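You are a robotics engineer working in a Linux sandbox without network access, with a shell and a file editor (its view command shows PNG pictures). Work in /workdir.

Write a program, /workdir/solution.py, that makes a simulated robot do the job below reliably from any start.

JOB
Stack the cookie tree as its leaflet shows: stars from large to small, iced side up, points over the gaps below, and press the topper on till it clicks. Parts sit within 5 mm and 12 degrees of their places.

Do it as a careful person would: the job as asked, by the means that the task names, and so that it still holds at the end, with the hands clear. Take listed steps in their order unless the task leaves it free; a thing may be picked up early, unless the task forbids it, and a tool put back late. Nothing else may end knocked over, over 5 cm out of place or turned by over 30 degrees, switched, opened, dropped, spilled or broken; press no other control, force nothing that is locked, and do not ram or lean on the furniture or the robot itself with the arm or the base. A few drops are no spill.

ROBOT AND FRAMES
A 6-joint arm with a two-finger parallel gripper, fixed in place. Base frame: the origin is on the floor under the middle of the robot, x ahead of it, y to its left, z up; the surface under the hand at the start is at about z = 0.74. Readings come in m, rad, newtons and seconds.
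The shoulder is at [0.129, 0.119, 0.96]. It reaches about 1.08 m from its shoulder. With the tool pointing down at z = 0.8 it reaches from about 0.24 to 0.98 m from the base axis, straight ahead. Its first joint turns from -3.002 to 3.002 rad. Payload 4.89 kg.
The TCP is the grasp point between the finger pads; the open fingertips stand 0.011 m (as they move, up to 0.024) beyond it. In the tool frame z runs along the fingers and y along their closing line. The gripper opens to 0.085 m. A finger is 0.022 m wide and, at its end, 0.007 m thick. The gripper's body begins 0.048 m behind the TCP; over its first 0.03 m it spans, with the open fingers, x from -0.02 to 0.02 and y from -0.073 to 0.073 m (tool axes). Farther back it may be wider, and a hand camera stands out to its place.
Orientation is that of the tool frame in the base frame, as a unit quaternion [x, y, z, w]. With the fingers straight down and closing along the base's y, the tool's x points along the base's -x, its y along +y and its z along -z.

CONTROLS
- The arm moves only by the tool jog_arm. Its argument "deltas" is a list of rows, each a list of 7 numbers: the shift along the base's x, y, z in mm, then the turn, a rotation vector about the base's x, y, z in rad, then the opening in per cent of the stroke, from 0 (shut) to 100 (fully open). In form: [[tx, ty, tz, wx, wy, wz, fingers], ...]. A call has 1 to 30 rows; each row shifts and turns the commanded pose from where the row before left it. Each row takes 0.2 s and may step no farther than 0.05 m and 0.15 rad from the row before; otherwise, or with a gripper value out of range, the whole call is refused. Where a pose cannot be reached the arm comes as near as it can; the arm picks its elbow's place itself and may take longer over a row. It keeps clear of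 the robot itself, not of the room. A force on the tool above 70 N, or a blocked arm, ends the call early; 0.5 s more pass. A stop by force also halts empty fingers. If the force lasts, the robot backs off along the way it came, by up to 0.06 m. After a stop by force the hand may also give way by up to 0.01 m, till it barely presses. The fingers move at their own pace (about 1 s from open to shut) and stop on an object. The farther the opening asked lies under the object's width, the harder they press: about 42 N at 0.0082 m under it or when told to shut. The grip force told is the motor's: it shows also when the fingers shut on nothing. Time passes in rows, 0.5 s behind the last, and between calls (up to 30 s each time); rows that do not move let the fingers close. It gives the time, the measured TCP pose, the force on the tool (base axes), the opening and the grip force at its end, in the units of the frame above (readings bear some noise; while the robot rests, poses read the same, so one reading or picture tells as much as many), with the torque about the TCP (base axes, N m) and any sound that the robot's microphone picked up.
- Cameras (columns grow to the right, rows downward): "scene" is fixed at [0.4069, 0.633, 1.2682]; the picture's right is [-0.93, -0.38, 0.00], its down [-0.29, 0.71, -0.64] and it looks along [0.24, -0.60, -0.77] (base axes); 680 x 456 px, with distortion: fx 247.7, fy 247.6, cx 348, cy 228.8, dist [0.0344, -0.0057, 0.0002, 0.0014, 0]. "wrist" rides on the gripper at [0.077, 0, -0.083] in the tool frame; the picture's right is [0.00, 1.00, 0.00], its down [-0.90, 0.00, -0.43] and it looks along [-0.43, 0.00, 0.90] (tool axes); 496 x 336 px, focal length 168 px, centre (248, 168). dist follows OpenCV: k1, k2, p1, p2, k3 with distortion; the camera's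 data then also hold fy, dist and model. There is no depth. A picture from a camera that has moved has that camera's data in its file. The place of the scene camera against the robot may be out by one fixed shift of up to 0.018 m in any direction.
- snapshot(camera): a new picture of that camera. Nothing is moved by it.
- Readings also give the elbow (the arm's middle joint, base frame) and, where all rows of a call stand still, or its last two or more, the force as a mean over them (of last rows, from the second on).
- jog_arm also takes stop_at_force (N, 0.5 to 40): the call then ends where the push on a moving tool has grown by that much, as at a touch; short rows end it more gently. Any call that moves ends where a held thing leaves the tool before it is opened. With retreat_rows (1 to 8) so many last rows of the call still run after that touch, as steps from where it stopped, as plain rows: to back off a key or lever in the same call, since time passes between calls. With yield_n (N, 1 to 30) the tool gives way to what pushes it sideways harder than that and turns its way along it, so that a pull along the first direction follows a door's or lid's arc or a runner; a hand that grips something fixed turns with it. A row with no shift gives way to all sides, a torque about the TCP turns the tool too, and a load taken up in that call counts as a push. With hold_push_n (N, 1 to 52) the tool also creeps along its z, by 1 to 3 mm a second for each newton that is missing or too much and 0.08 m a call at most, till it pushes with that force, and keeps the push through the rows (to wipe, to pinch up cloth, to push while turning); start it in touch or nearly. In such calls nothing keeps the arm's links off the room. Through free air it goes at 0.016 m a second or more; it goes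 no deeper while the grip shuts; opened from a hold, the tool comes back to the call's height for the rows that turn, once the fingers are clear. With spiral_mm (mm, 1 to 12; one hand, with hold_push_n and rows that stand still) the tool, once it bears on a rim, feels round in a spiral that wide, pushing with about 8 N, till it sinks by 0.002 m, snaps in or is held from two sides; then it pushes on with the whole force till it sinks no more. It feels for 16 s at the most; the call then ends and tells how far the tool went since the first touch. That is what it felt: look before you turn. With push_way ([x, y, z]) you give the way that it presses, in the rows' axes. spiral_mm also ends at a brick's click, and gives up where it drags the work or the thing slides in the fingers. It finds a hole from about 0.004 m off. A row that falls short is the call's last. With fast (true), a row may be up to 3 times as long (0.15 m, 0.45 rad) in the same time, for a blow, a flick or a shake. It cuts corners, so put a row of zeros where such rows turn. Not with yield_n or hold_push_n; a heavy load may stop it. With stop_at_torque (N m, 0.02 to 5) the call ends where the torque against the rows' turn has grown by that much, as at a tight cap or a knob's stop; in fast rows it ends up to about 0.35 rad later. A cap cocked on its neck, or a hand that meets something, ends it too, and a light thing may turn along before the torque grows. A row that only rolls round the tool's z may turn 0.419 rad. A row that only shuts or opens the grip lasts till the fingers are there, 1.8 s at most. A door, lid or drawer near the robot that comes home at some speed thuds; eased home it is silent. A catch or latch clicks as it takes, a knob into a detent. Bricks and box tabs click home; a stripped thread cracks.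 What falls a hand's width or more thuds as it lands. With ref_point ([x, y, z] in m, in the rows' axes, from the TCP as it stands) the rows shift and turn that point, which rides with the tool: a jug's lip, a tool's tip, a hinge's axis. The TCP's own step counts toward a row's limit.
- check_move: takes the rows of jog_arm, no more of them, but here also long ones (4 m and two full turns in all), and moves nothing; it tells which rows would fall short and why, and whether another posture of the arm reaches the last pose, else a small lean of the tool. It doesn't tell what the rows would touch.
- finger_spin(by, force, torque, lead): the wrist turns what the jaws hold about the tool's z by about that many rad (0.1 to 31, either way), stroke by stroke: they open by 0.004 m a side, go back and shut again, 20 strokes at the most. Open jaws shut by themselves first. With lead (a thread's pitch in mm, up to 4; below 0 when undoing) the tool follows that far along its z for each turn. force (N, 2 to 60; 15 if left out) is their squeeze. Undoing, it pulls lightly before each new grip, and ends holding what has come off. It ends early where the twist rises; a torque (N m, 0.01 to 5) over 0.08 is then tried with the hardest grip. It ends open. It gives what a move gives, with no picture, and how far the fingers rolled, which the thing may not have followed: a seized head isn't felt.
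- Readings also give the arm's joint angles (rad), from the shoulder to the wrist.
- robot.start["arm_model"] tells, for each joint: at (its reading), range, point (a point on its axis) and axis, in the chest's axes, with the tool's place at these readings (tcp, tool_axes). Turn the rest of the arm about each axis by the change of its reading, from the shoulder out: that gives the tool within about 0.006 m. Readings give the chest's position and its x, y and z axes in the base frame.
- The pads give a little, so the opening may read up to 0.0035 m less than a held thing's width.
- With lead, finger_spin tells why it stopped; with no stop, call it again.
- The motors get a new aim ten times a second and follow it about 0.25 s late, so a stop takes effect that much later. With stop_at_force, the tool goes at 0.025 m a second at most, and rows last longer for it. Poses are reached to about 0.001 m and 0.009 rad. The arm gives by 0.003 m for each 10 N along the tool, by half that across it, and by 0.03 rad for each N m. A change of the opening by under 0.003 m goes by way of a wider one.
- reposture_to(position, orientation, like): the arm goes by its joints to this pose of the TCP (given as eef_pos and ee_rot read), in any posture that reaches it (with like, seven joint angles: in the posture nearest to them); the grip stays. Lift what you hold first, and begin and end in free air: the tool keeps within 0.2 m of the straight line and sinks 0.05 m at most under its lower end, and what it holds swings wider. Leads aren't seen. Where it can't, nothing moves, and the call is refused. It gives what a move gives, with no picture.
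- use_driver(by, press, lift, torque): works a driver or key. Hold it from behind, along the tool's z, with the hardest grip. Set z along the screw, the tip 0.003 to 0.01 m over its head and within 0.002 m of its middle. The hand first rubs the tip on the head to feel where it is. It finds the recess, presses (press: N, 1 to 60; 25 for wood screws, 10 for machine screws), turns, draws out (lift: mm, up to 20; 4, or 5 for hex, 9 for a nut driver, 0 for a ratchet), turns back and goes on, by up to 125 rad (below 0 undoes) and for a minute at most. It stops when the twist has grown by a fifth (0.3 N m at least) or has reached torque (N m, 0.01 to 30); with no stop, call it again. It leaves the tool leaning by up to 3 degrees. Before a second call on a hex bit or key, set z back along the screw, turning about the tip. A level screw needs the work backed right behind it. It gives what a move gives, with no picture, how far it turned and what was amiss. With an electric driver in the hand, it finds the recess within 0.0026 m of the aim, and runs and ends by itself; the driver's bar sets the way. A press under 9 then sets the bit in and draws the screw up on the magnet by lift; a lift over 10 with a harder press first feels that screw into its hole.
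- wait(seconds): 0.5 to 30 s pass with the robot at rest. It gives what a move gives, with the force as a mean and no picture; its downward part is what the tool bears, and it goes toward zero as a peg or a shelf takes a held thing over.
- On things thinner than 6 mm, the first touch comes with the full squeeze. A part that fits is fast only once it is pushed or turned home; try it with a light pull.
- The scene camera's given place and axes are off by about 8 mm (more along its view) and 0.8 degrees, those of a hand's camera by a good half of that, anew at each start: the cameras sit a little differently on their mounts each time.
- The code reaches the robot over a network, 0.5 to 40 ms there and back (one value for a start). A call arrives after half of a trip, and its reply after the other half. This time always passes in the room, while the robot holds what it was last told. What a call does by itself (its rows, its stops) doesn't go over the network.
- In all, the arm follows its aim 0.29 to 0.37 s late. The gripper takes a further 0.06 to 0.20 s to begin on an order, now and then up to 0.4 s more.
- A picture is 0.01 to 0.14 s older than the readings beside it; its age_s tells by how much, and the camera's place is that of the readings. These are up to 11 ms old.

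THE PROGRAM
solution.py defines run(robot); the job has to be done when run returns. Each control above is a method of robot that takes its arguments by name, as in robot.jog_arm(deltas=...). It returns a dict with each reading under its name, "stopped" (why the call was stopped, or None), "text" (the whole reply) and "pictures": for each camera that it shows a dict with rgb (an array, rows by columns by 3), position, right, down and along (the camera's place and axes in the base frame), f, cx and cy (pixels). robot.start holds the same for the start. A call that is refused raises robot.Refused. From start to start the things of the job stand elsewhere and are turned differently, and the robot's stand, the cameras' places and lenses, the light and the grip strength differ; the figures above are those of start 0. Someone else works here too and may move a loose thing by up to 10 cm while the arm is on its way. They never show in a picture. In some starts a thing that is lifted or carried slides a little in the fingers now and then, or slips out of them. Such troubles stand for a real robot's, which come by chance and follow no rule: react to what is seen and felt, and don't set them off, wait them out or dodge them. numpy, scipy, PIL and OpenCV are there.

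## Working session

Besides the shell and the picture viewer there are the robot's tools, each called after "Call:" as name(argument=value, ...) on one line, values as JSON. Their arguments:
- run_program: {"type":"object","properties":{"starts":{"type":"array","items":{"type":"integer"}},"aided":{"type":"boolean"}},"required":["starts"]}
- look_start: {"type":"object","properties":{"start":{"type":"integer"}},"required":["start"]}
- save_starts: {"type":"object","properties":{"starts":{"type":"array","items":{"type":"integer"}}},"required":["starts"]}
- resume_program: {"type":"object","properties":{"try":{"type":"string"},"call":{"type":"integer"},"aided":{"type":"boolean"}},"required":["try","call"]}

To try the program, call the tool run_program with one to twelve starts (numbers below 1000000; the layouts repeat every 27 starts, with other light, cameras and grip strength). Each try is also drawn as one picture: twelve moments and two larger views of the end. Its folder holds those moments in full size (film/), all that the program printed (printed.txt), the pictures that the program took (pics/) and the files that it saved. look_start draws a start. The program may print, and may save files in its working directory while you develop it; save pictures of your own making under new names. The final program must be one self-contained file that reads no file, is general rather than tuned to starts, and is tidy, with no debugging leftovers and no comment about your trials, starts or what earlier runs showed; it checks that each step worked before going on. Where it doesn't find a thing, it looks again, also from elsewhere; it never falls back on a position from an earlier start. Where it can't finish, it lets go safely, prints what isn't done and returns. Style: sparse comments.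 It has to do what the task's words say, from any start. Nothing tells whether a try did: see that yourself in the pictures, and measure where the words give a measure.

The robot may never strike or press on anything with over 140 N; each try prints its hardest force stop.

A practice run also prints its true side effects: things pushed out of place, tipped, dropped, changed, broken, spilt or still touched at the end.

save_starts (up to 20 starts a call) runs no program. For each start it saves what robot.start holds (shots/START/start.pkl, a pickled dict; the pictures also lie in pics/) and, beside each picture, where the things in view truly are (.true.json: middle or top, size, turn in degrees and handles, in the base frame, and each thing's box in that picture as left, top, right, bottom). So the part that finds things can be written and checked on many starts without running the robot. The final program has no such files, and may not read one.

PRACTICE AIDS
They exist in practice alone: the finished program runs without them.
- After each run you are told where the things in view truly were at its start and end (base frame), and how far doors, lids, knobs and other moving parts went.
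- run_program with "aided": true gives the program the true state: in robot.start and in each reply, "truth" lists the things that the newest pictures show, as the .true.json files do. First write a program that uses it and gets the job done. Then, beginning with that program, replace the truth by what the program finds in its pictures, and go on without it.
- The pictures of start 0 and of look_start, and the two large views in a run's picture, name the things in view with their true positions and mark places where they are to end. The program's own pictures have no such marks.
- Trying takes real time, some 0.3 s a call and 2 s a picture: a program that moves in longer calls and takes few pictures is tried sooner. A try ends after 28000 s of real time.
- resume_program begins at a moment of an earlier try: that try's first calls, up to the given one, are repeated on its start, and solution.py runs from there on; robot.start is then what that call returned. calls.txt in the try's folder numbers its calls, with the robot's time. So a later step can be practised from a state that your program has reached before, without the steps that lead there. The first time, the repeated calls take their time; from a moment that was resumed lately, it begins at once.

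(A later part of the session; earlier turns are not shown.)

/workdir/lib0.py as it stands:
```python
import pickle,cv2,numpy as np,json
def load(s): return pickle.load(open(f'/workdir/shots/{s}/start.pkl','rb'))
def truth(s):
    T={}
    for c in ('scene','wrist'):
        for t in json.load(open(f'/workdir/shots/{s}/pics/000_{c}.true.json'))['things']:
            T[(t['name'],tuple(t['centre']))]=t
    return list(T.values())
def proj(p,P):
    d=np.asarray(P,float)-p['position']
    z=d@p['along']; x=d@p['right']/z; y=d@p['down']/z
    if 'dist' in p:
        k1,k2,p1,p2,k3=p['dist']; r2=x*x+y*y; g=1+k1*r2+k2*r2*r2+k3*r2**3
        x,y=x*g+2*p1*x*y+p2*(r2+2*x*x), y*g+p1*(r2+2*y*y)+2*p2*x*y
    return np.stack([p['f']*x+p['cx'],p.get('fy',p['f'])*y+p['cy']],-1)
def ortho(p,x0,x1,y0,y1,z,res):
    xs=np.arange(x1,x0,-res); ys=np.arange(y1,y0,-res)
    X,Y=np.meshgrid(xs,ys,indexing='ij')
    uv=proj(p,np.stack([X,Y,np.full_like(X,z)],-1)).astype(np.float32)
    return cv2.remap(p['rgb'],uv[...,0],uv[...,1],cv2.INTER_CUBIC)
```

View /workdir/pics/o1.png

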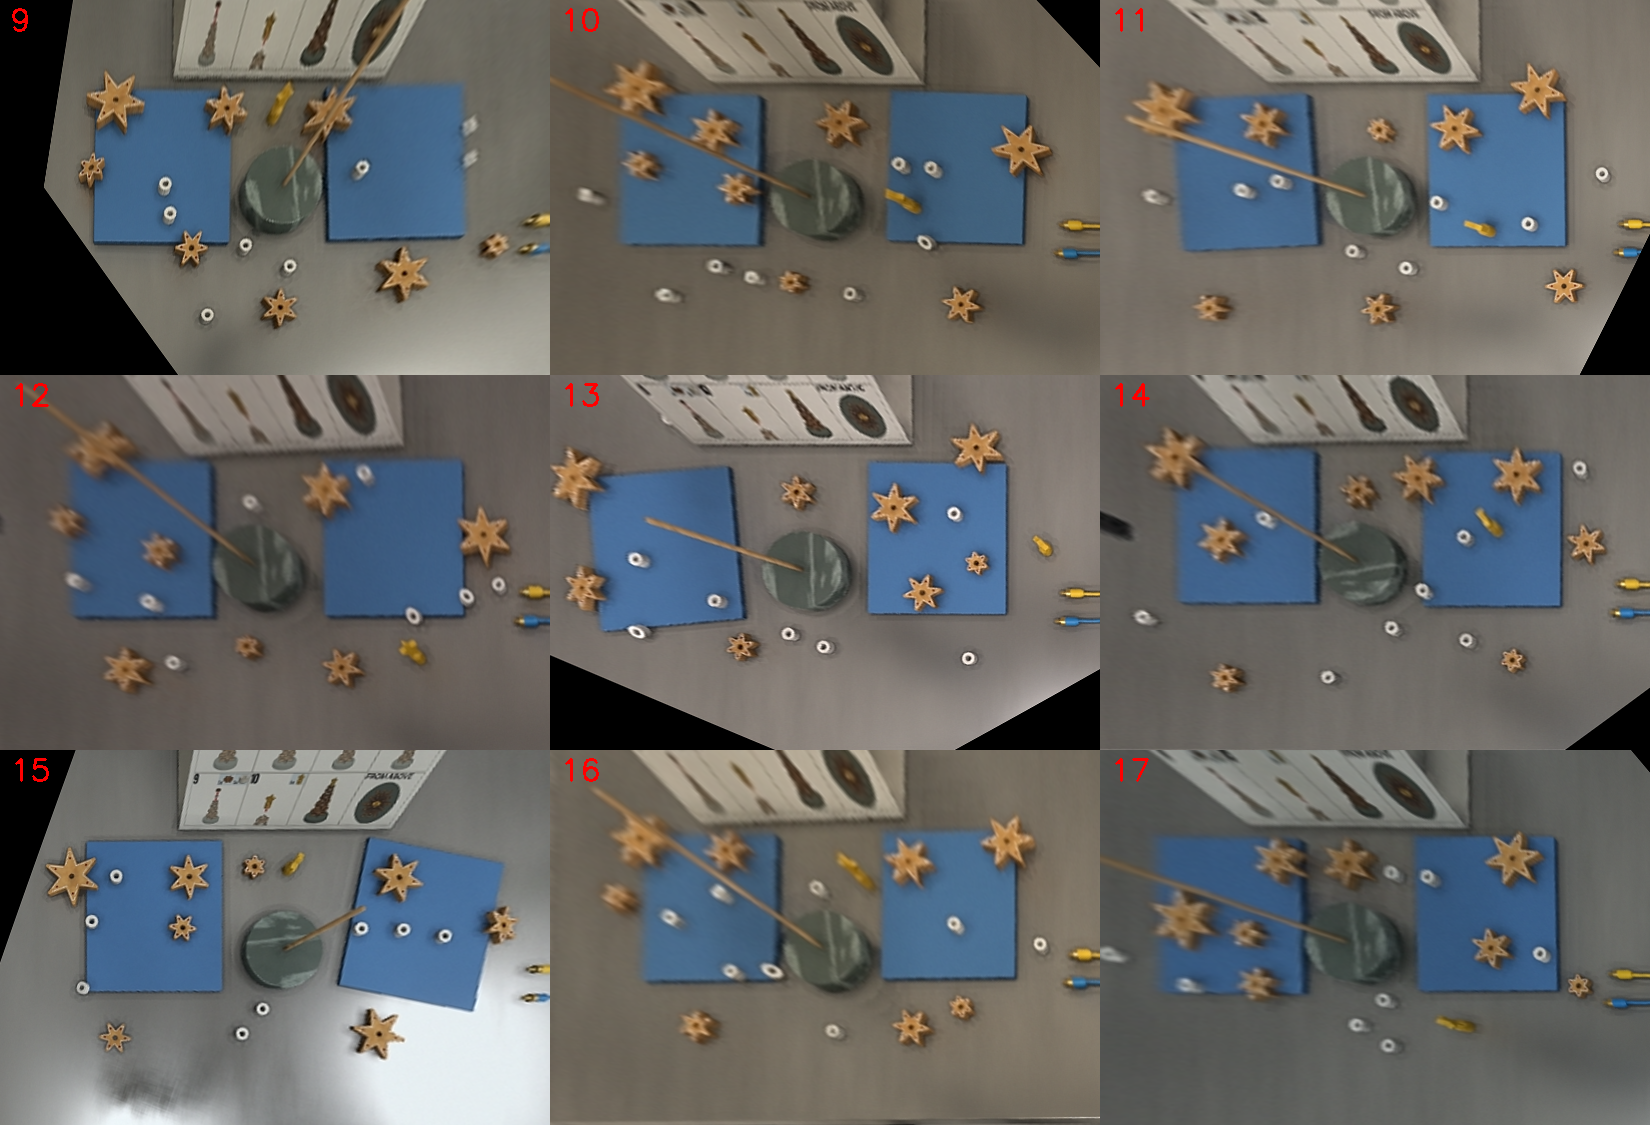

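View /workdir/pics/o2.png

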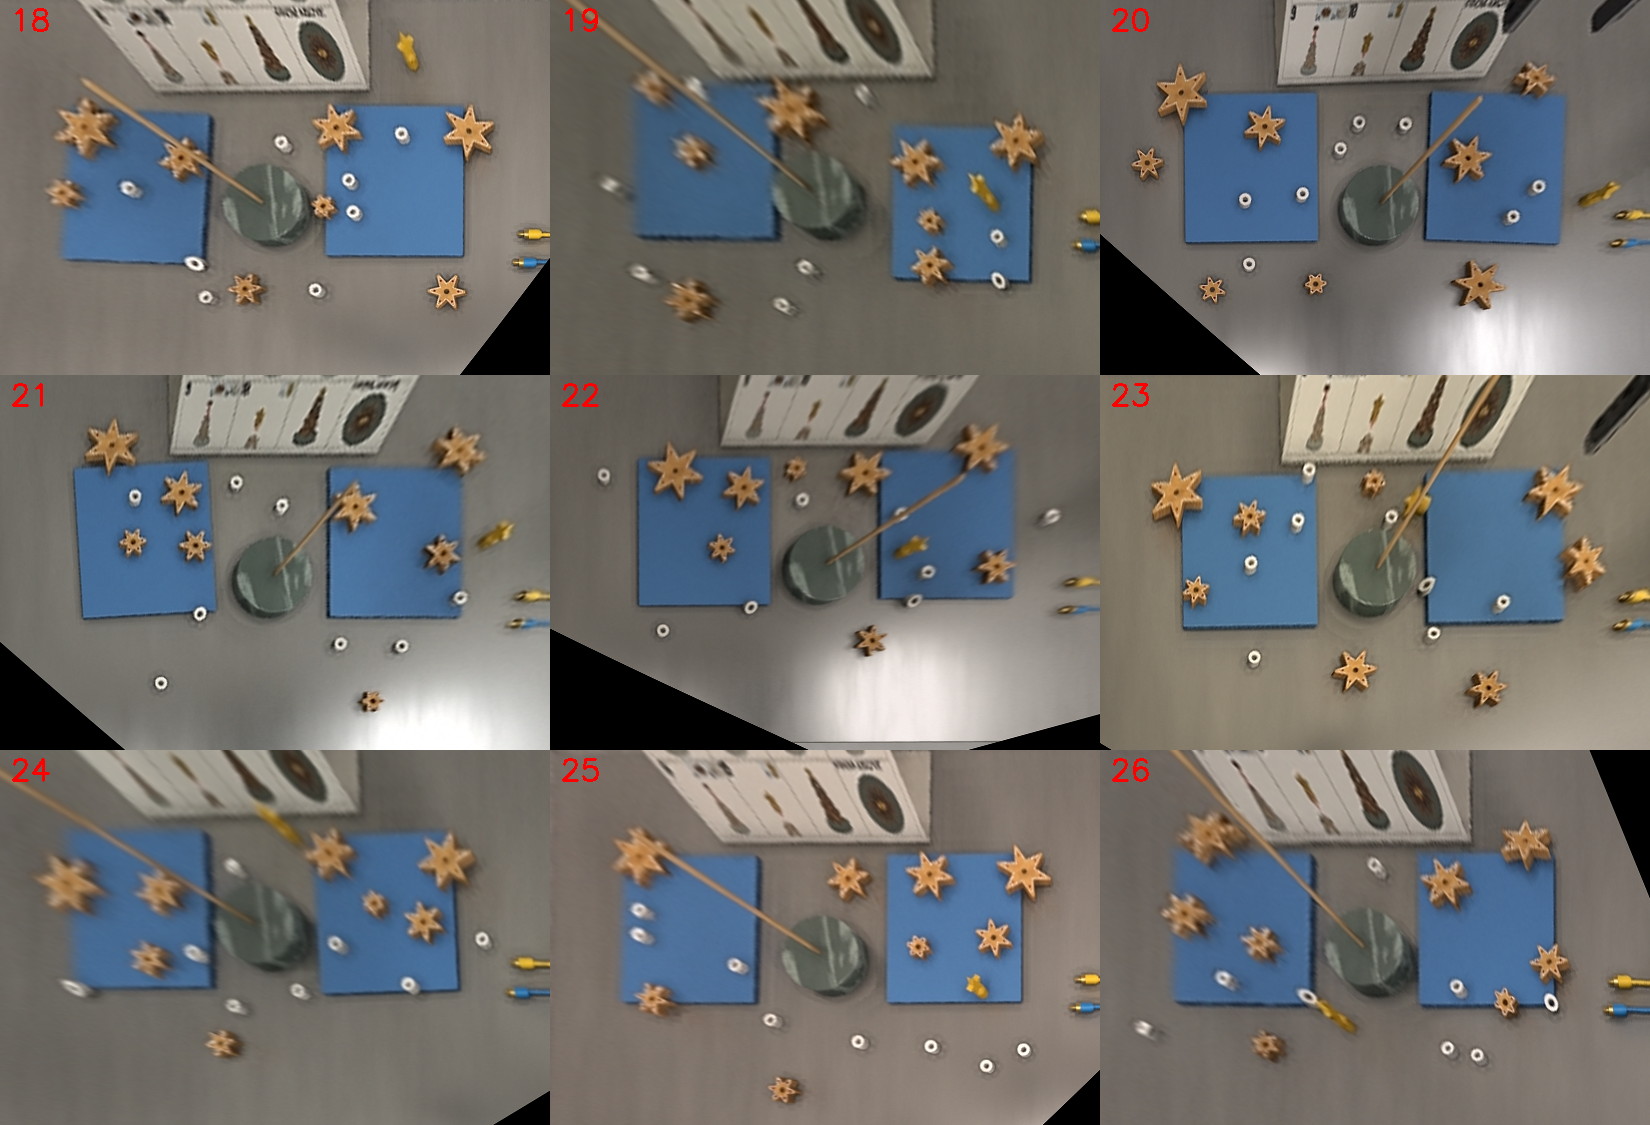

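```bash
cd /workdir; cat > solution.py <<'E'
import numpy as np, cv2, pickle
from scipy.spatial.transform import Rotation as Rot
DOWN=np.diag([-1.,1,-1])
def pose(r): return np.array(r['eef_pos']),Rot.from_quat(r['ee_rot']).as_matrix()
def run(robot):
    S={'r':robot.start}
    def go(p,R,g=100):
        p0,R0=pose(S['r']); d=(np.array(p)-p0); w=Rot.from_matrix(R@R0.T).as_rotvec()
        n=int(max(np.linalg.norm(d)/.045,np.linalg.norm(w)/.14))+1
        S['r']=robot.jog_arm(deltas=[[*(d*1000/n),*(w/n),g]]*n)
        print(S['r']['text'], list(S['r'].keys()), list(S['r'].get('pictures',{})))
    def snap():
        r=robot.snapshot(camera='wrist'); print(r['text'],r.keys()); print(r.get('truth'))
    rx=lambda a:Rot.from_euler('y',a,degrees=True).as_matrix()
    go([.6,-.05,1.05],DOWN); snap()
    go([.62,.05,.80],DOWN); snap()
    go([.62,.05,1.1],DOWN)
    go([.8,.25,1.1],DOWN); snap()
    go([.9,.25,1.02],rx(-20)@DOWN); snap()
    go([.9,.35,.93],rx(-20)@DOWN); snap()
    go([.9,.15,.93],rx(-20)@DOWN); snap()
    go([.88,.15,.85],rx(-10)@DOWN); snap()
    go([.88,.35,.85],rx(-10)@DOWN); snap()
E
```

```text
(no output)
```

Call:
run_program(starts=[0], aided=true)

```text
start 0: the program ran to its end; ended at 16 s after 17 calls; force stops 0; side effects: none; picture: runs/003_start0/film.png
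truly, at the start (base frame, m): tree stand middle [0.688, 0.242, 0.849], turned 73.0 degrees; fondant ring middle [0.538, 0.403, 0.745], turned -68.0 degrees; star cookie middle [0.89, 0.529, 0.754], turned -176.0 degrees; fondant ring middle [0.82, 0.215, 0.745], turned -80.0 degrees; star cookie middle [0.915, -0.162, 0.754], turned -141.0 degrees; fondant ring middle [0.664, 0.678, 0.745], turned -15.0 degrees; star cookie middle [0.892, 0.108, 0.752], turned -18.0 degrees; fondant ring middle [0.664, 0.618, 0.753], turned 112.0 degrees; star cookie middle [0.884, 0.412, 0.754], turned -14.0 degrees; fondant ring middle [0.586, 0.44, 0.745], turned 71.0 degrees; star cookie middle [0.784, -0.124, 0.754], turned 8.0 degrees; fondant ring middle [0.767, -0.046, 0.753], turned 57.0 degrees; star cookie middle [0.563, 0.529, 0.746], turned 22.0 degrees; fondant ring middle [0.612, -0.05, 0.745], turned 66.0 degrees; star cookie middle [0.731, 0.685, 0.746], turned 17.0 degrees; fondant ring middle [0.587, -0.14, 0.745], turned 144.0 degrees
truly, at the end (base frame, m): tree stand middle [0.688, 0.242, 0.849], turned 73.0 degrees; fondant ring middle [0.538, 0.403, 0.745], turned -68.0 degrees; star cookie middle [0.89, 0.529, 0.754], turned -176.0 degrees; fondant ring middle [0.82, 0.215, 0.745], turned -80.0 degrees; star cookie middle [0.915, -0.162, 0.754], turned -141.0 degrees; fondant ring middle [0.664, 0.678, 0.745], turned -15.0 degrees; star cookie middle [0.892, 0.108, 0.752], turned -18.0 degrees; fondant ring middle [0.664, 0.618, 0.753], turned 112.0 degrees; star cookie middle [0.884, 0.412, 0.754], turned -14.0 degrees; fondant ring middle [0.586, 0.44, 0.745], turned 71.0 degrees; star cookie middle [0.784, -0.124, 0.754], turned 8.0 degrees;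 fondant ring middle [0.767, -0.046, 0.753], turned 57.0 degrees; star cookie middle [0.563, 0.529, 0.746], turned 22.0 degrees; fondant ring middle [0.612, -0.05, 0.745], turned 66.0 degrees; star cookie middle [0.731, 0.685, 0.746], turned 17.0 degrees; fondant ring middle [0.587, -0.14, 0.745], turned 144.0 degrees
'finger_force', 'joint angles', 'elbow', "joints allow a turn about the tool's z of", 'chest position', 'chest axes', 'truth', 'pictures'] []
taken dict_keys(['stopped', 'text', 'taken', 'truth', 'pictures'])
[{'name': 'tree stand', 'centre': [0.688, 0.242, 0.849], 'size': [0.15, 0.15, 0.219], 'yaw': 73.0, 'tilt': 0, 'foot_top_z': [0.74, 0.959]}, {'name': 'fondant ring', 'centre': [0.538, 0.403, 0.745], 'size': [0.024, 0.024, 0.011], 'yaw': -68.0, 'tilt': 0, 'foot_top_z': [0.74, 0.751]}, {'name': 'star cookie', 'centre': [0.89, 0.529, 0.754], 'size': [0.114, 0.101, 0.012], 'yaw': -176.0, 'tilt': 0, 'foot_top_z': [0.748, 0.76]}, {'name': 'fondant ring', 'centre': [0.82, 0.215, 0.745], 'size': [0.024, 0.024, 0.011], 'yaw': -80.0, 'tilt': 0, 'foot_top_z': [0.74, 0.751]}, {'name': 'star cookie', 'centre': [0.915, -0.162, 0.754], 'size': [0.104, 0.092, 0.012], 'yaw': -141.0, 'tilt': 0, 'foot_top_z': [0.748, 0.76]}, {'name': 'fondant ring', 'centre': [0.664, 0.678, 0.745], 'size': [0.024, 0.024, 0.011], 'yaw': -15.0, 'tilt': 0, 'foot_top_z': [0.74, 0.751]}, {'name': 'star cookie', 'centre': [0.892, 0.108, 0.752], 'size': [0.094, 0.083, 0.012], 'yaw': -18.0, 'tilt': 8, 'foot_top_z': [0.739, 0.766]}, {'name': 'fondant ring', 'centre': [0.664, 0.618, 0.753], 'size': [0.024, 0.024, 0.011], 'yaw': 112.0, 'tilt': 0, 'foot_top_z': [0.748, 0.759]}, {'name': 'star cookie', 'centre': [0.884, 0.412, 0.754], 'size': [0.084, 0.075, 0.012], 'yaw': -14.0, 'tilt': 0, 'foot_top_z':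 [0.748, 0.76]}, {'name': 'fondant ring', 'centre': [0.586, 0.44, 0.745], 'size': [0.024, 0.024, 0.011], 'yaw': 71.0, 'tilt': 0, 'foot_top_z': [0.74, 0.751]}, {'name': 'star cookie', 'centre': [0.784, -0.124, 0.754], 'size': [0.074, 0.066, 0.012], 'yaw': 8.0, 'tilt': 0, 'foot_top_z': [0.748, 0.76]}, {'name': 'fondant ring', 'centre': [0.767, -0.046, 0.753], 'size': [0.024, 0.024, 0.011], 'yaw': 57.0, 'tilt': 0, 'foot_top_z': [0.748, 0.759]}, {'name': 'star cookie', 'centre': [0.563, 0.529, 0.746], 'size': [0.064, 0.057, 0.012], 'yaw': 22.0, 'tilt': 0, 'foot_top_z': [0.74, 0.752]}, {'name': 'fondant ring', 'centre': [0.612, -0.05, 0.745], 'size': [0.024, 0.024, 0.011], 'yaw': 66.0, 'tilt': 0, 'foot_top_z': [0.74, 0.751]}, {'name': 'star cookie', 'centre': [0.731, 0.685, 0.746], 'size': [0.054, 0.049, 0.012], 'yaw': 17.0, 'tilt': 0, 'foot_top_z': [0.74, 0.752]}, {'name': 'fondant ring', 'centre': [0.587, -0.14, 0.745], 'size': [0.024, 0.024, 0.011], 'yaw': 144.0, 'tilt': 0, 'foot_top_z': [0.74, 0.751]}]
```

```bash
cd /workdir/runs/003_start0; ls . pics; cat calls.txt | cut -c1-200; grep -v "^\[{" printed.txt | head -50; grep "^\[{" printed.txt | sed -n 2p; python3 -c "
import cv2,glob,numpy as np
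f=sorted(glob.glob('pics/*wrist.png'))
ims=[cv2.imread(x) for x in f]; print(f)
while len(ims)%3: ims.append(ims[0]*0)
cv2.imwrite('/workdir/pics/a.png',np.vstack([np.hstack(ims[i:i+3]) for i in range(0,len(ims),3)]))
"
```

```text
.:
calls.txt
film
film.png
pics
printed.txt
solution.py

pics:
000_scene.json
000_scene.png
000_wrist.json
000_wrist.png
002_wrist.json
002_wrist.png
004_wrist.json
004_wrist.png
008_wrist.json
008_wrist.png
010_wrist.json
010_wrist.png
013_wrist.json
013_wrist.png
015_wrist.json
015_wrist.png
017_wrist.json
017_wrist.png
019_wrist.json
019_wrist.png
1 1.5 s jog_arm
2 1.5 s snapshot
3 3.3 s jog_arm
4 3.4 s snapshot
5 5.4 s jog_arm
6 8.1 s jog_arm
7 8.1 s snapshot
8 10.3 s jog_arm
9 10.3 s snapshot
10 11.6 s jog_arm
11 11.6 s snapshot
12 13.2 s jog_arm
13 13.2 s snapshot
14 14.3 s jog_arm
15 14.3 s snapshot
16 16.0 s jog_arm
17 16.0 s snapshot
time_s: 1.5
eef_pos: [0.6006, -0.0488, 1.0499]
ee_rot: [0.0, 1.0, -0.001, -0.002]
contact_force: [0.9, 0.8, -0.2]
ft_torque: [-0.05, 0.01, 0.01]
width: 0.0854
finger_force: 0.0
joint angles: [-0.339, 0.106, 0.0, 1.696, 1.801, 1.573, -0.339]
elbow: [0.1062, -0.0076, 1.3822]
joints allow a turn about the tool's z of: [3.316, -2.618]
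chest position: [0.0003, 0.0, 0.9601]
chest axes: [[1.0, 0.0, -0.0001], [0.0, 1.0, 0.0], [0.0001, 0.0, 1.0]] ['stopped', 'text', 'time_s', 'eef_pos', 'ee_rot', 'contact_force', 'ft_torque', 'width', 'finger_force', 'joint angles', 'elbow', "joints allow a turn about the tool's z of", 'chest position', 'chest axes', 'truth', 'pictures'] []
taken dict_keys(['stopped', 'text', 'taken', 'truth', 'pictures'])
time_s: 3.3
eef_pos: [0.6186, 0.0498, 0.8001]
ee_rot: [0.0, 1.0, -0.001, -0.001]
contact_force: [-0.1, -0.3, 0.3]
ft_torque: [-0.01, 0.05, 0.04]
width: 0.0854
finger_force: 0.1
joint angles: [-0.152, 0.464, 0.0, 1.969, 2.431, 1.573, -0.152]
elbow: [0.2472, -0.0241, 1.3378]
joints allow a turn about the tool's z of: [3.142, -2.793]
chest position: [0.0003, 0.0, 0.9601]
chest axes: [[1.0, 0.0, -0.0001], [0.0, 1.0, 0.0], [0.0001, 0.0, 1.0]] ['stopped', 'text', 'time_s', 'eef_pos', 'ee_rot', 'contact_force', 'ft_torque', 'width', 'finger_force', 'joint angles', 'elbow', "joints allow a turn about the tool's z of", 'chest position', 'chest axes', 'truth', 'pictures'] []
taken dict_keys(['stopped', 'text', 'taken', 'truth', 'pictures'])
time_s: 5.4
eef_pos: [0.6208, 0.0503, 1.0994]
ee_rot: [0.0, 1.0, 0.0, 0.003]
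contact_force: [1.1, -0.6, -0.5]
ft_torque: [-0.02, 0.03, 0.03]
width: 0.0854
finger_force: 0.0
joint angles: [-0.152, 0.133, 0.0, 1.541, 1.677, 1.569, -0.152]
elbow: [0.1152, -0.0019, 1.3828]
joints allow a turn about the tool's z of: [3.142, -2.793]
chest position: [0.0002, 0.0, 0.9601]
chest axes: [[1.0, 0.0, 0.0], [0.0, 1.0, 0.0], [0.0, 0.0, 1.0]] ['stopped', 'text', 'time_s', 'eef_pos', 'ee_rot', 'contact_force', 'ft_torque', 'width', 'finger_force', 'joint angles', 'elbow', "joints allow a turn about the tool's z of", 'chest position', 'chest axes', 'truth', 'pictures'] []
time_s: 8.1
eef_pos: [0.8, 0.2487, 1.1012]
ee_rot: [0.0, 1.0, 0.001, 0.001]
contact_force: [1.0, 0.3, 0.2]
ft_torque: [0.04, 0.01, -0.03]
width: 0.0854
finger_force: 0.0
joint angles: [0.152, 0.724, 0.0, 0.681, 1.408, 1.569, 0.152]
elbow: [0.3381, 0.0513, 1.2778]
joints allow a turn about the tool's z of: [2.793, -3.142]
chest position: [0.0002, 0.0, 0.9601]
chest axes: [[1.0, 0.0, 0.0], [0.0, 1.0, 0.0], [0.0, 0.0, 1.0]] ['stopped', 'text', 'time_s', 'eef_pos', 'ee_rot', 'contact_force', 'ft_torque', 'width', 'finger_force', 'joint angles', 'elbow', "joints allow a turn about the tool's z of", 'chest position', 'chest axes', 'truth', 'pictures'] []
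[{'name': 'tree stand', 'centre': [0.688, 0.242, 0.849], 'size': [0.15, 0.15, 0.219], 'yaw': 73.0, 'tilt': 0, 'foot_top_z': [0.74, 0.959]}, {'name': 'fondant ring', 'centre': [0.538, 0.403, 0.745], 'size': [0.024, 0.024, 0.011], 'yaw': -68.0, 'tilt': 0, 'foot_top_z': [0.74, 0.751]}, {'name': 'star cookie', 'centre': [0.89, 0.529, 0.754], 'size': [0.114, 0.101, 0.012], 'yaw': -176.0, 'tilt': 0, 'foot_top_z': [0.748, 0.76]}, {'name': 'fondant ring', 'centre': [0.82, 0.215, 0.745], 'size': [0.024, 0.024, 0.011], 'yaw': -80.0, 'tilt': 0, 'foot_top_z': [0.74, 0.751]}, {'name': 'star cookie', 'centre': [0.915, -0.162, 0.754], 'size': [0.104, 0.092, 0.012], 'yaw': -141.0, 'tilt': 0, 'foot_top_z': [0.748, 0.76]}, {'name': 'fondant ring', 'centre': [0.664, 0.678, 0.745], 'size': [0.024, 0.024, 0.011], 'yaw': -15.0, 'tilt': 0, 'foot_top_z': [0.74, 0.751]}, {'name': 'star cookie', 'centre': [0.892, 0.108, 0.752], 'size': [0.094, 0.083, 0.012], 'yaw': -18.0, 'tilt': 8, 'foot_top_z': [0.739, 0.766]}, {'name': 'fondant ring', 'centre': [0.664, 0.618, 0.753], 'size': [0.024, 0.024, 0.011], 'yaw': 112.0, 'tilt': 0, 'foot_top_z': [0.748, 0.759]}, {'name': 'star cookie', 'centre': [0.884, 0.412, 0.754], 'size': [0.084, 0.075, 0.012], 'yaw': -14.0, 'tilt': 0, 'foot_top_z': [0.748, 0.76]}, {'name': 'fondant ring', 'centre': [0.586, 0.44, 0.745], 'size': [0.024, 0.024, 0.011], 'yaw': 71.0, 'tilt': 0, 'foot_top_z': [0.74, 0.751]}, {'name': 'star cookie', 'centre': [0.784, -0.124, 0.754], 'size': [0.074, 0.066, 0.012], 'yaw': 8.0, 'tilt': 0, 'foot_top_z': [0.748, 0.76]}, {'name': 'fondant ring', 'centre': [0.767, -0.046, 0.753], 'size': [0.024, 0.024, 0.011], 'yaw': 57.0, 'tilt': 0, 'foot_top_z': [0.748, 0.759]}, {'name': 'star cookie', 'centre': [0.563, 0.529, 0.746], 'size': [0.064, 0.057, 0.012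], 'yaw': 22.0, 'tilt': 0, 'foot_top_z': [0.74, 0.752]}, {'name': 'fondant ring', 'centre': [0.612, -0.05, 0.745], 'size': [0.024, 0.024, 0.011], 'yaw': 66.0, 'tilt': 0, 'foot_top_z': [0.74, 0.751]}, {'name': 'star cookie', 'centre': [0.731, 0.685, 0.746], 'size': [0.054, 0.049, 0.012], 'yaw': 17.0, 'tilt': 0, 'foot_top_z': [0.74, 0.752]}, {'name': 'fondant ring', 'centre': [0.587, -0.14, 0.745], 'size': [0.024, 0.024, 0.011], 'yaw': 144.0, 'tilt': 0, 'foot_top_z': [0.74, 0.751]}]
['pics/000_wrist.png', 'pics/002_wrist.png', 'pics/004_wrist.png', 'pics/008_wrist.png', 'pics/010_wrist.png', 'pics/013_wrist.png', 'pics/015_wrist.png', 'pics/017_wrist.png', 'pics/019_wrist.png']
```

View /workdir/pics/a.png

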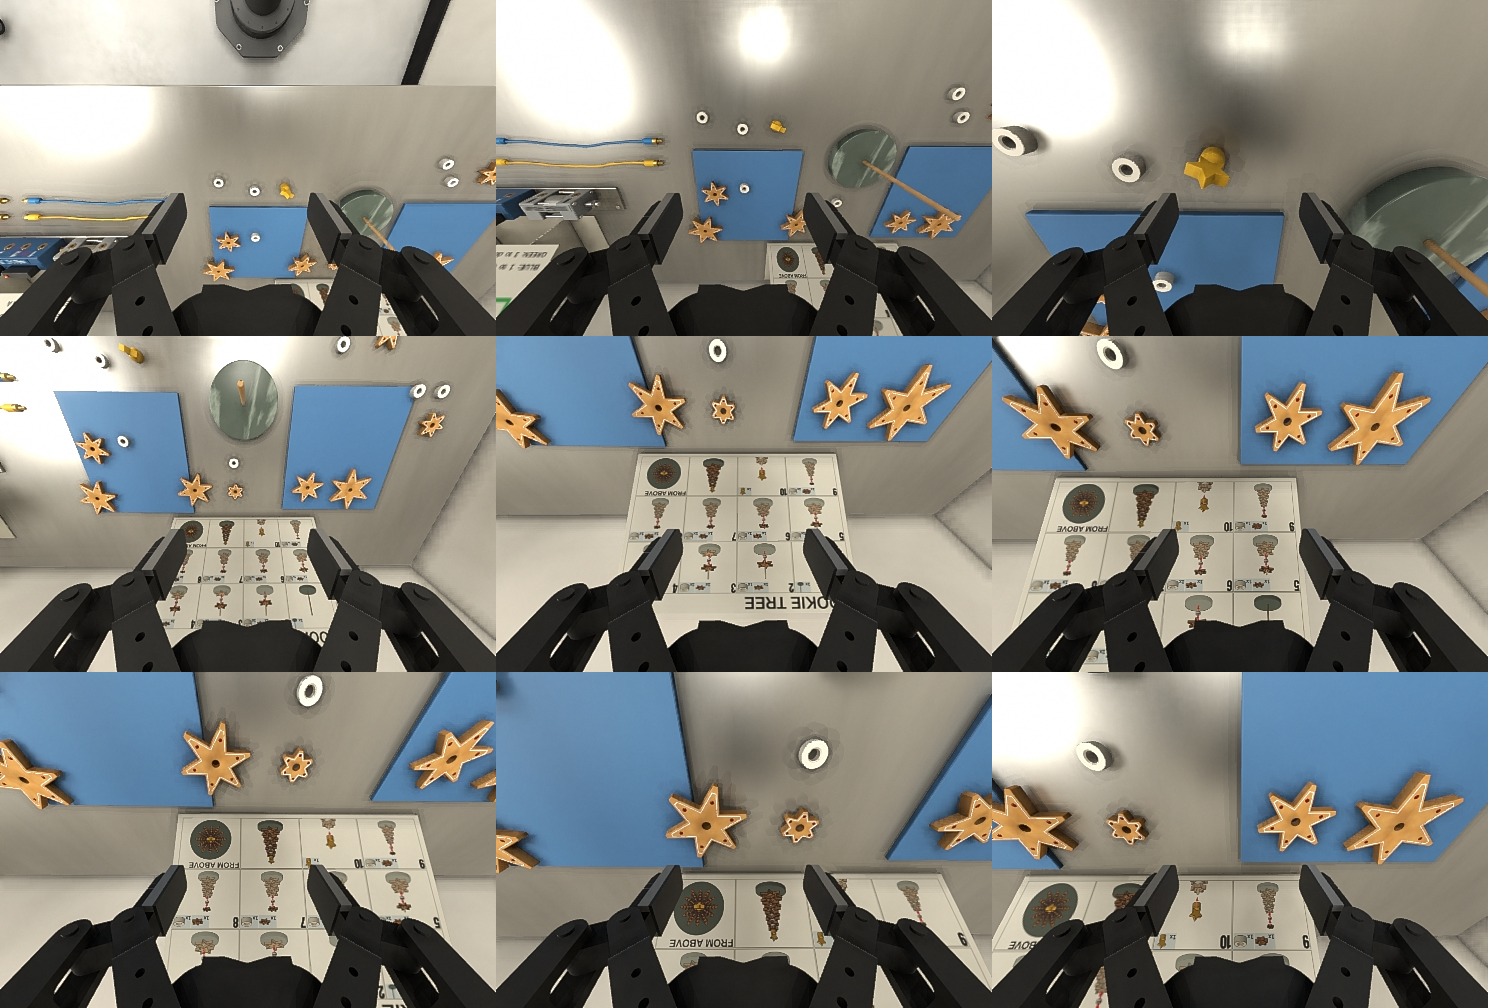

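```bash
cd /workdir; cat >> lib0.py <<'E'
def pic(path):
    p={k:(np.array(v) if isinstance(v,list) else v) for k,v in json.load(open(path+'.json')).items()}
    p['rgb']=cv2.imread(path+'.png')[:,:,::-1].copy(); return p
def ray(p,u,v):
    d=p['along']+p['right']*(u-p['cx'])/p['f']+p['down']*(v-p['cy'])/p['f']; return d/np.linalg.norm(d)
def tri(obs):
    A=np.zeros((3,3));b=np.zeros(3)
    for p,u,v in obs:
        d=ray(p,u,v);M=np.eye(3)-np.outer(d,d);A+=M;b+=M@p['position']
    return np.linalg.solve(A,b)
E
python3 -c "
from lib0 import *
P=lambda n:pic(f'runs/003_start0/pics/{n}')
a=P('010_wrist');s=P('000_scene');b=P('015_wrist')
print(tri([(a,639-496,454-336),(b,178,815-672)]),tri([(a,835-496,454-336),(b,434,815-672)]))
print(tri([(a,858-496,618-336),(s,28,141)]),tri([(a,639-496,454-336),(s,264,157)]),tri([(a,835-496,454-336),(s,170,247)]))
"
```

```text
[0.97882071 0.02694889 0.74470278] [0.95341793 0.42124417 0.78245031]
[1.16280855 0.45728297 1.00423717] [0.97219839 0.03745485 0.75729564] [0.9880539  0.45301344 0.73243403]
```

```bash
cd /workdir; cat > solution.py <<'E'
import numpy as np, cv2, pickle
from scipy.spatial.transform import Rotation as Rot
DOWN=np.diag([-1.,1,-1])
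def pose(r): return np.array(r['eef_pos']),Rot.from_quat(r['ee_rot']).as_matrix()
def run(robot):
    S={'r':robot.start}
    def go(p,R,g=100):
        p0,R0=pose(S['r']); d=(np.array(p)-p0); w=Rot.from_matrix(R@R0.T).as_rotvec()
        n=int(max(np.linalg.norm(d)/.045,np.linalg.norm(w)/.14))+1
        S['r']=robot.jog_arm(deltas=[[*(d*1000/n),*(w/n),g]]*n)
        print(p,S['r']['eef_pos'],S['r']['stopped'])
    def snap():
        r=robot.snapshot(camera='wrist')
    rx=lambda a:Rot.from_euler('y',a,degrees=True).as_matrix()
    rz=lambda a:Rot.from_euler('z',a,degrees=True).as_matrix()
    go([.62,.03,.9],DOWN)
    go([.62,.03,.785],DOWN); snap()
    go([.62,.03,.785],rx(-35)@DOWN); snap()
    go([.62,.03,.785],rz(-60)@rx(-35)@DOWN); snap()
    go([.62,.03,.785],rz(-120)@rx(-35)@DOWN); snap()
    go([.62,.03,.9],DOWN)
    go([.62,.05,1.1],DOWN)
    go([.8,.25,1.1],DOWN)
    e=np.array([.57,0,.82]);n=np.array([-.82,0,.57])
    for s,ys in ((.26,(.39,.29,.09)),(.17,(.09,.39)),(.075,(.39,.29,.19,.09))):
        for y in ys:
            go(np.array([.98,y,.74])+e*s+n*.03,rx(-35)@DOWN); snap()
E
```

```text
(no output)
```

Call:
run_program(starts=[0])

```text
start 0: the program ran to its end; ended at 34 s after 30 calls; force stops 0; side effects: none; picture: runs/004_start0/film.png
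truly, at the start (base frame, m): tree stand middle [0.688, 0.242, 0.849], turned 73.0 degrees; fondant ring middle [0.538, 0.403, 0.745], turned -68.0 degrees; star cookie middle [0.89, 0.529, 0.754], turned -176.0 degrees; fondant ring middle [0.82, 0.215, 0.745], turned -80.0 degrees; star cookie middle [0.915, -0.162, 0.754], turned -141.0 degrees; fondant ring middle [0.664, 0.678, 0.745], turned -15.0 degrees; star cookie middle [0.892, 0.108, 0.752], turned -18.0 degrees; fondant ring middle [0.664, 0.618, 0.753], turned 112.0 degrees; star cookie middle [0.884, 0.412, 0.754], turned -14.0 degrees; fondant ring middle [0.586, 0.44, 0.745], turned 71.0 degrees; star cookie middle [0.784, -0.124, 0.754], turned 8.0 degrees; fondant ring middle [0.767, -0.046, 0.753], turned 57.0 degrees; star cookie middle [0.563, 0.529, 0.746], turned 22.0 degrees; fondant ring middle [0.612, -0.05, 0.745], turned 66.0 degrees; star cookie middle [0.731, 0.685, 0.746], turned 17.0 degrees; fondant ring middle [0.587, -0.14, 0.745], turned 144.0 degrees
truly, at the end (base frame, m): tree stand middle [0.688, 0.242, 0.849], turned 73.0 degrees; fondant ring middle [0.538, 0.403, 0.745], turned -68.0 degrees; star cookie middle [0.89, 0.529, 0.754], turned -176.0 degrees; fondant ring middle [0.82, 0.215, 0.745], turned -80.0 degrees; star cookie middle [0.915, -0.162, 0.754], turned -141.0 degrees; fondant ring middle [0.664, 0.678, 0.745], turned -15.0 degrees; star cookie middle [0.892, 0.108, 0.752], turned -18.0 degrees; fondant ring middle [0.664, 0.618, 0.753], turned 112.0 degrees; star cookie middle [0.884, 0.412, 0.754], turned -14.0 degrees; fondant ring middle [0.586, 0.44, 0.745], turned 71.0 degrees; star cookie middle [0.784, -0.124, 0.754], turned 8.0 degrees;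 fondant ring middle [0.767, -0.046, 0.753], turned 57.0 degrees; star cookie middle [0.563, 0.529, 0.746], turned 22.0 degrees; fondant ring middle [0.612, -0.05, 0.745], turned 66.0 degrees; star cookie middle [0.731, 0.685, 0.746], turned 17.0 degrees; fondant ring middle [0.587, -0.14, 0.745], turned 144.0 degrees
[0.62, 0.03, 0.9] [0.62, 0.0312, 0.9003] None
[0.62, 0.03, 0.785] [0.6211, 0.0291, 0.7847] None
[0.62, 0.03, 0.785] [0.6191, 0.0303, 0.785] None
[0.62, 0.03, 0.785] [0.62, 0.0298, 0.7855] None
[0.62, 0.03, 0.785] [0.6201, 0.0294, 0.785] None
[0.62, 0.03, 0.9] [0.6196, 0.0306, 0.9003] None
[0.62, 0.05, 1.1] [0.6208, 0.0502, 1.0993] None
[0.8, 0.25, 1.1] [0.7994, 0.2477, 1.1009] None
[1.1036 0.39   0.9703] [0.9445, 0.3159, 1.0377] None
[1.1036 0.29   0.9703] [0.9538, 0.3144, 1.0314] None
[1.1036 0.09   0.9703] [1.0656, 0.1445, 0.9863] None
[1.0523 0.09   0.8965] [1.0522, 0.0908, 0.8956] None
[1.0523 0.39   0.8965] [1.0508, 0.3075, 0.8956] None
[0.99815 0.39    0.8186 ] [0.9992, 0.3889, 0.8188] None
[0.99815 0.29    0.8186 ] [0.9971, 0.2907, 0.8188] None
[0.99815 0.19    0.8186 ] [0.9982, 0.1904, 0.8197] None
[0.99815 0.09    0.8186 ] [0.9989, 0.0896, 0.8174] None
```

```bash
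cd /workdir/runs/004_start0; python3 -c "
import cv2,glob,numpy as np
f=sorted(glob.glob('pics/*wrist.png'))
ims=[cv2.imread(x) for x in f]; print(f)
R=lambda im:cv2.resize(im[30:300,100:400][::-1,::-1],None,fx=2.6,fy=2.6,interpolation=cv2.INTER_CUBIC)
cv2.imwrite('/workdir/pics/a.png',np.vstack([np.hstack([R(ims[i]) for i in r]) for r in ((1,2),(3,4))]))
cv2.imwrite('/workdir/pics/b.png',np.vstack([np.hstack([R(ims[i]) for i in r]) for r in ((9,8),(11,13))]))
"
```

```text
['pics/000_wrist.png', 'pics/003_wrist.png', 'pics/005_wrist.png', 'pics/008_wrist.png', 'pics/010_wrist.png', 'pics/017_wrist.png', 'pics/019_wrist.png', 'pics/021_wrist.png', 'pics/024_wrist.png', 'pics/026_wrist.png', 'pics/028_wrist.png', 'pics/031_wrist.png', 'pics/033_wrist.png', 'pics/035_wrist.png']
```

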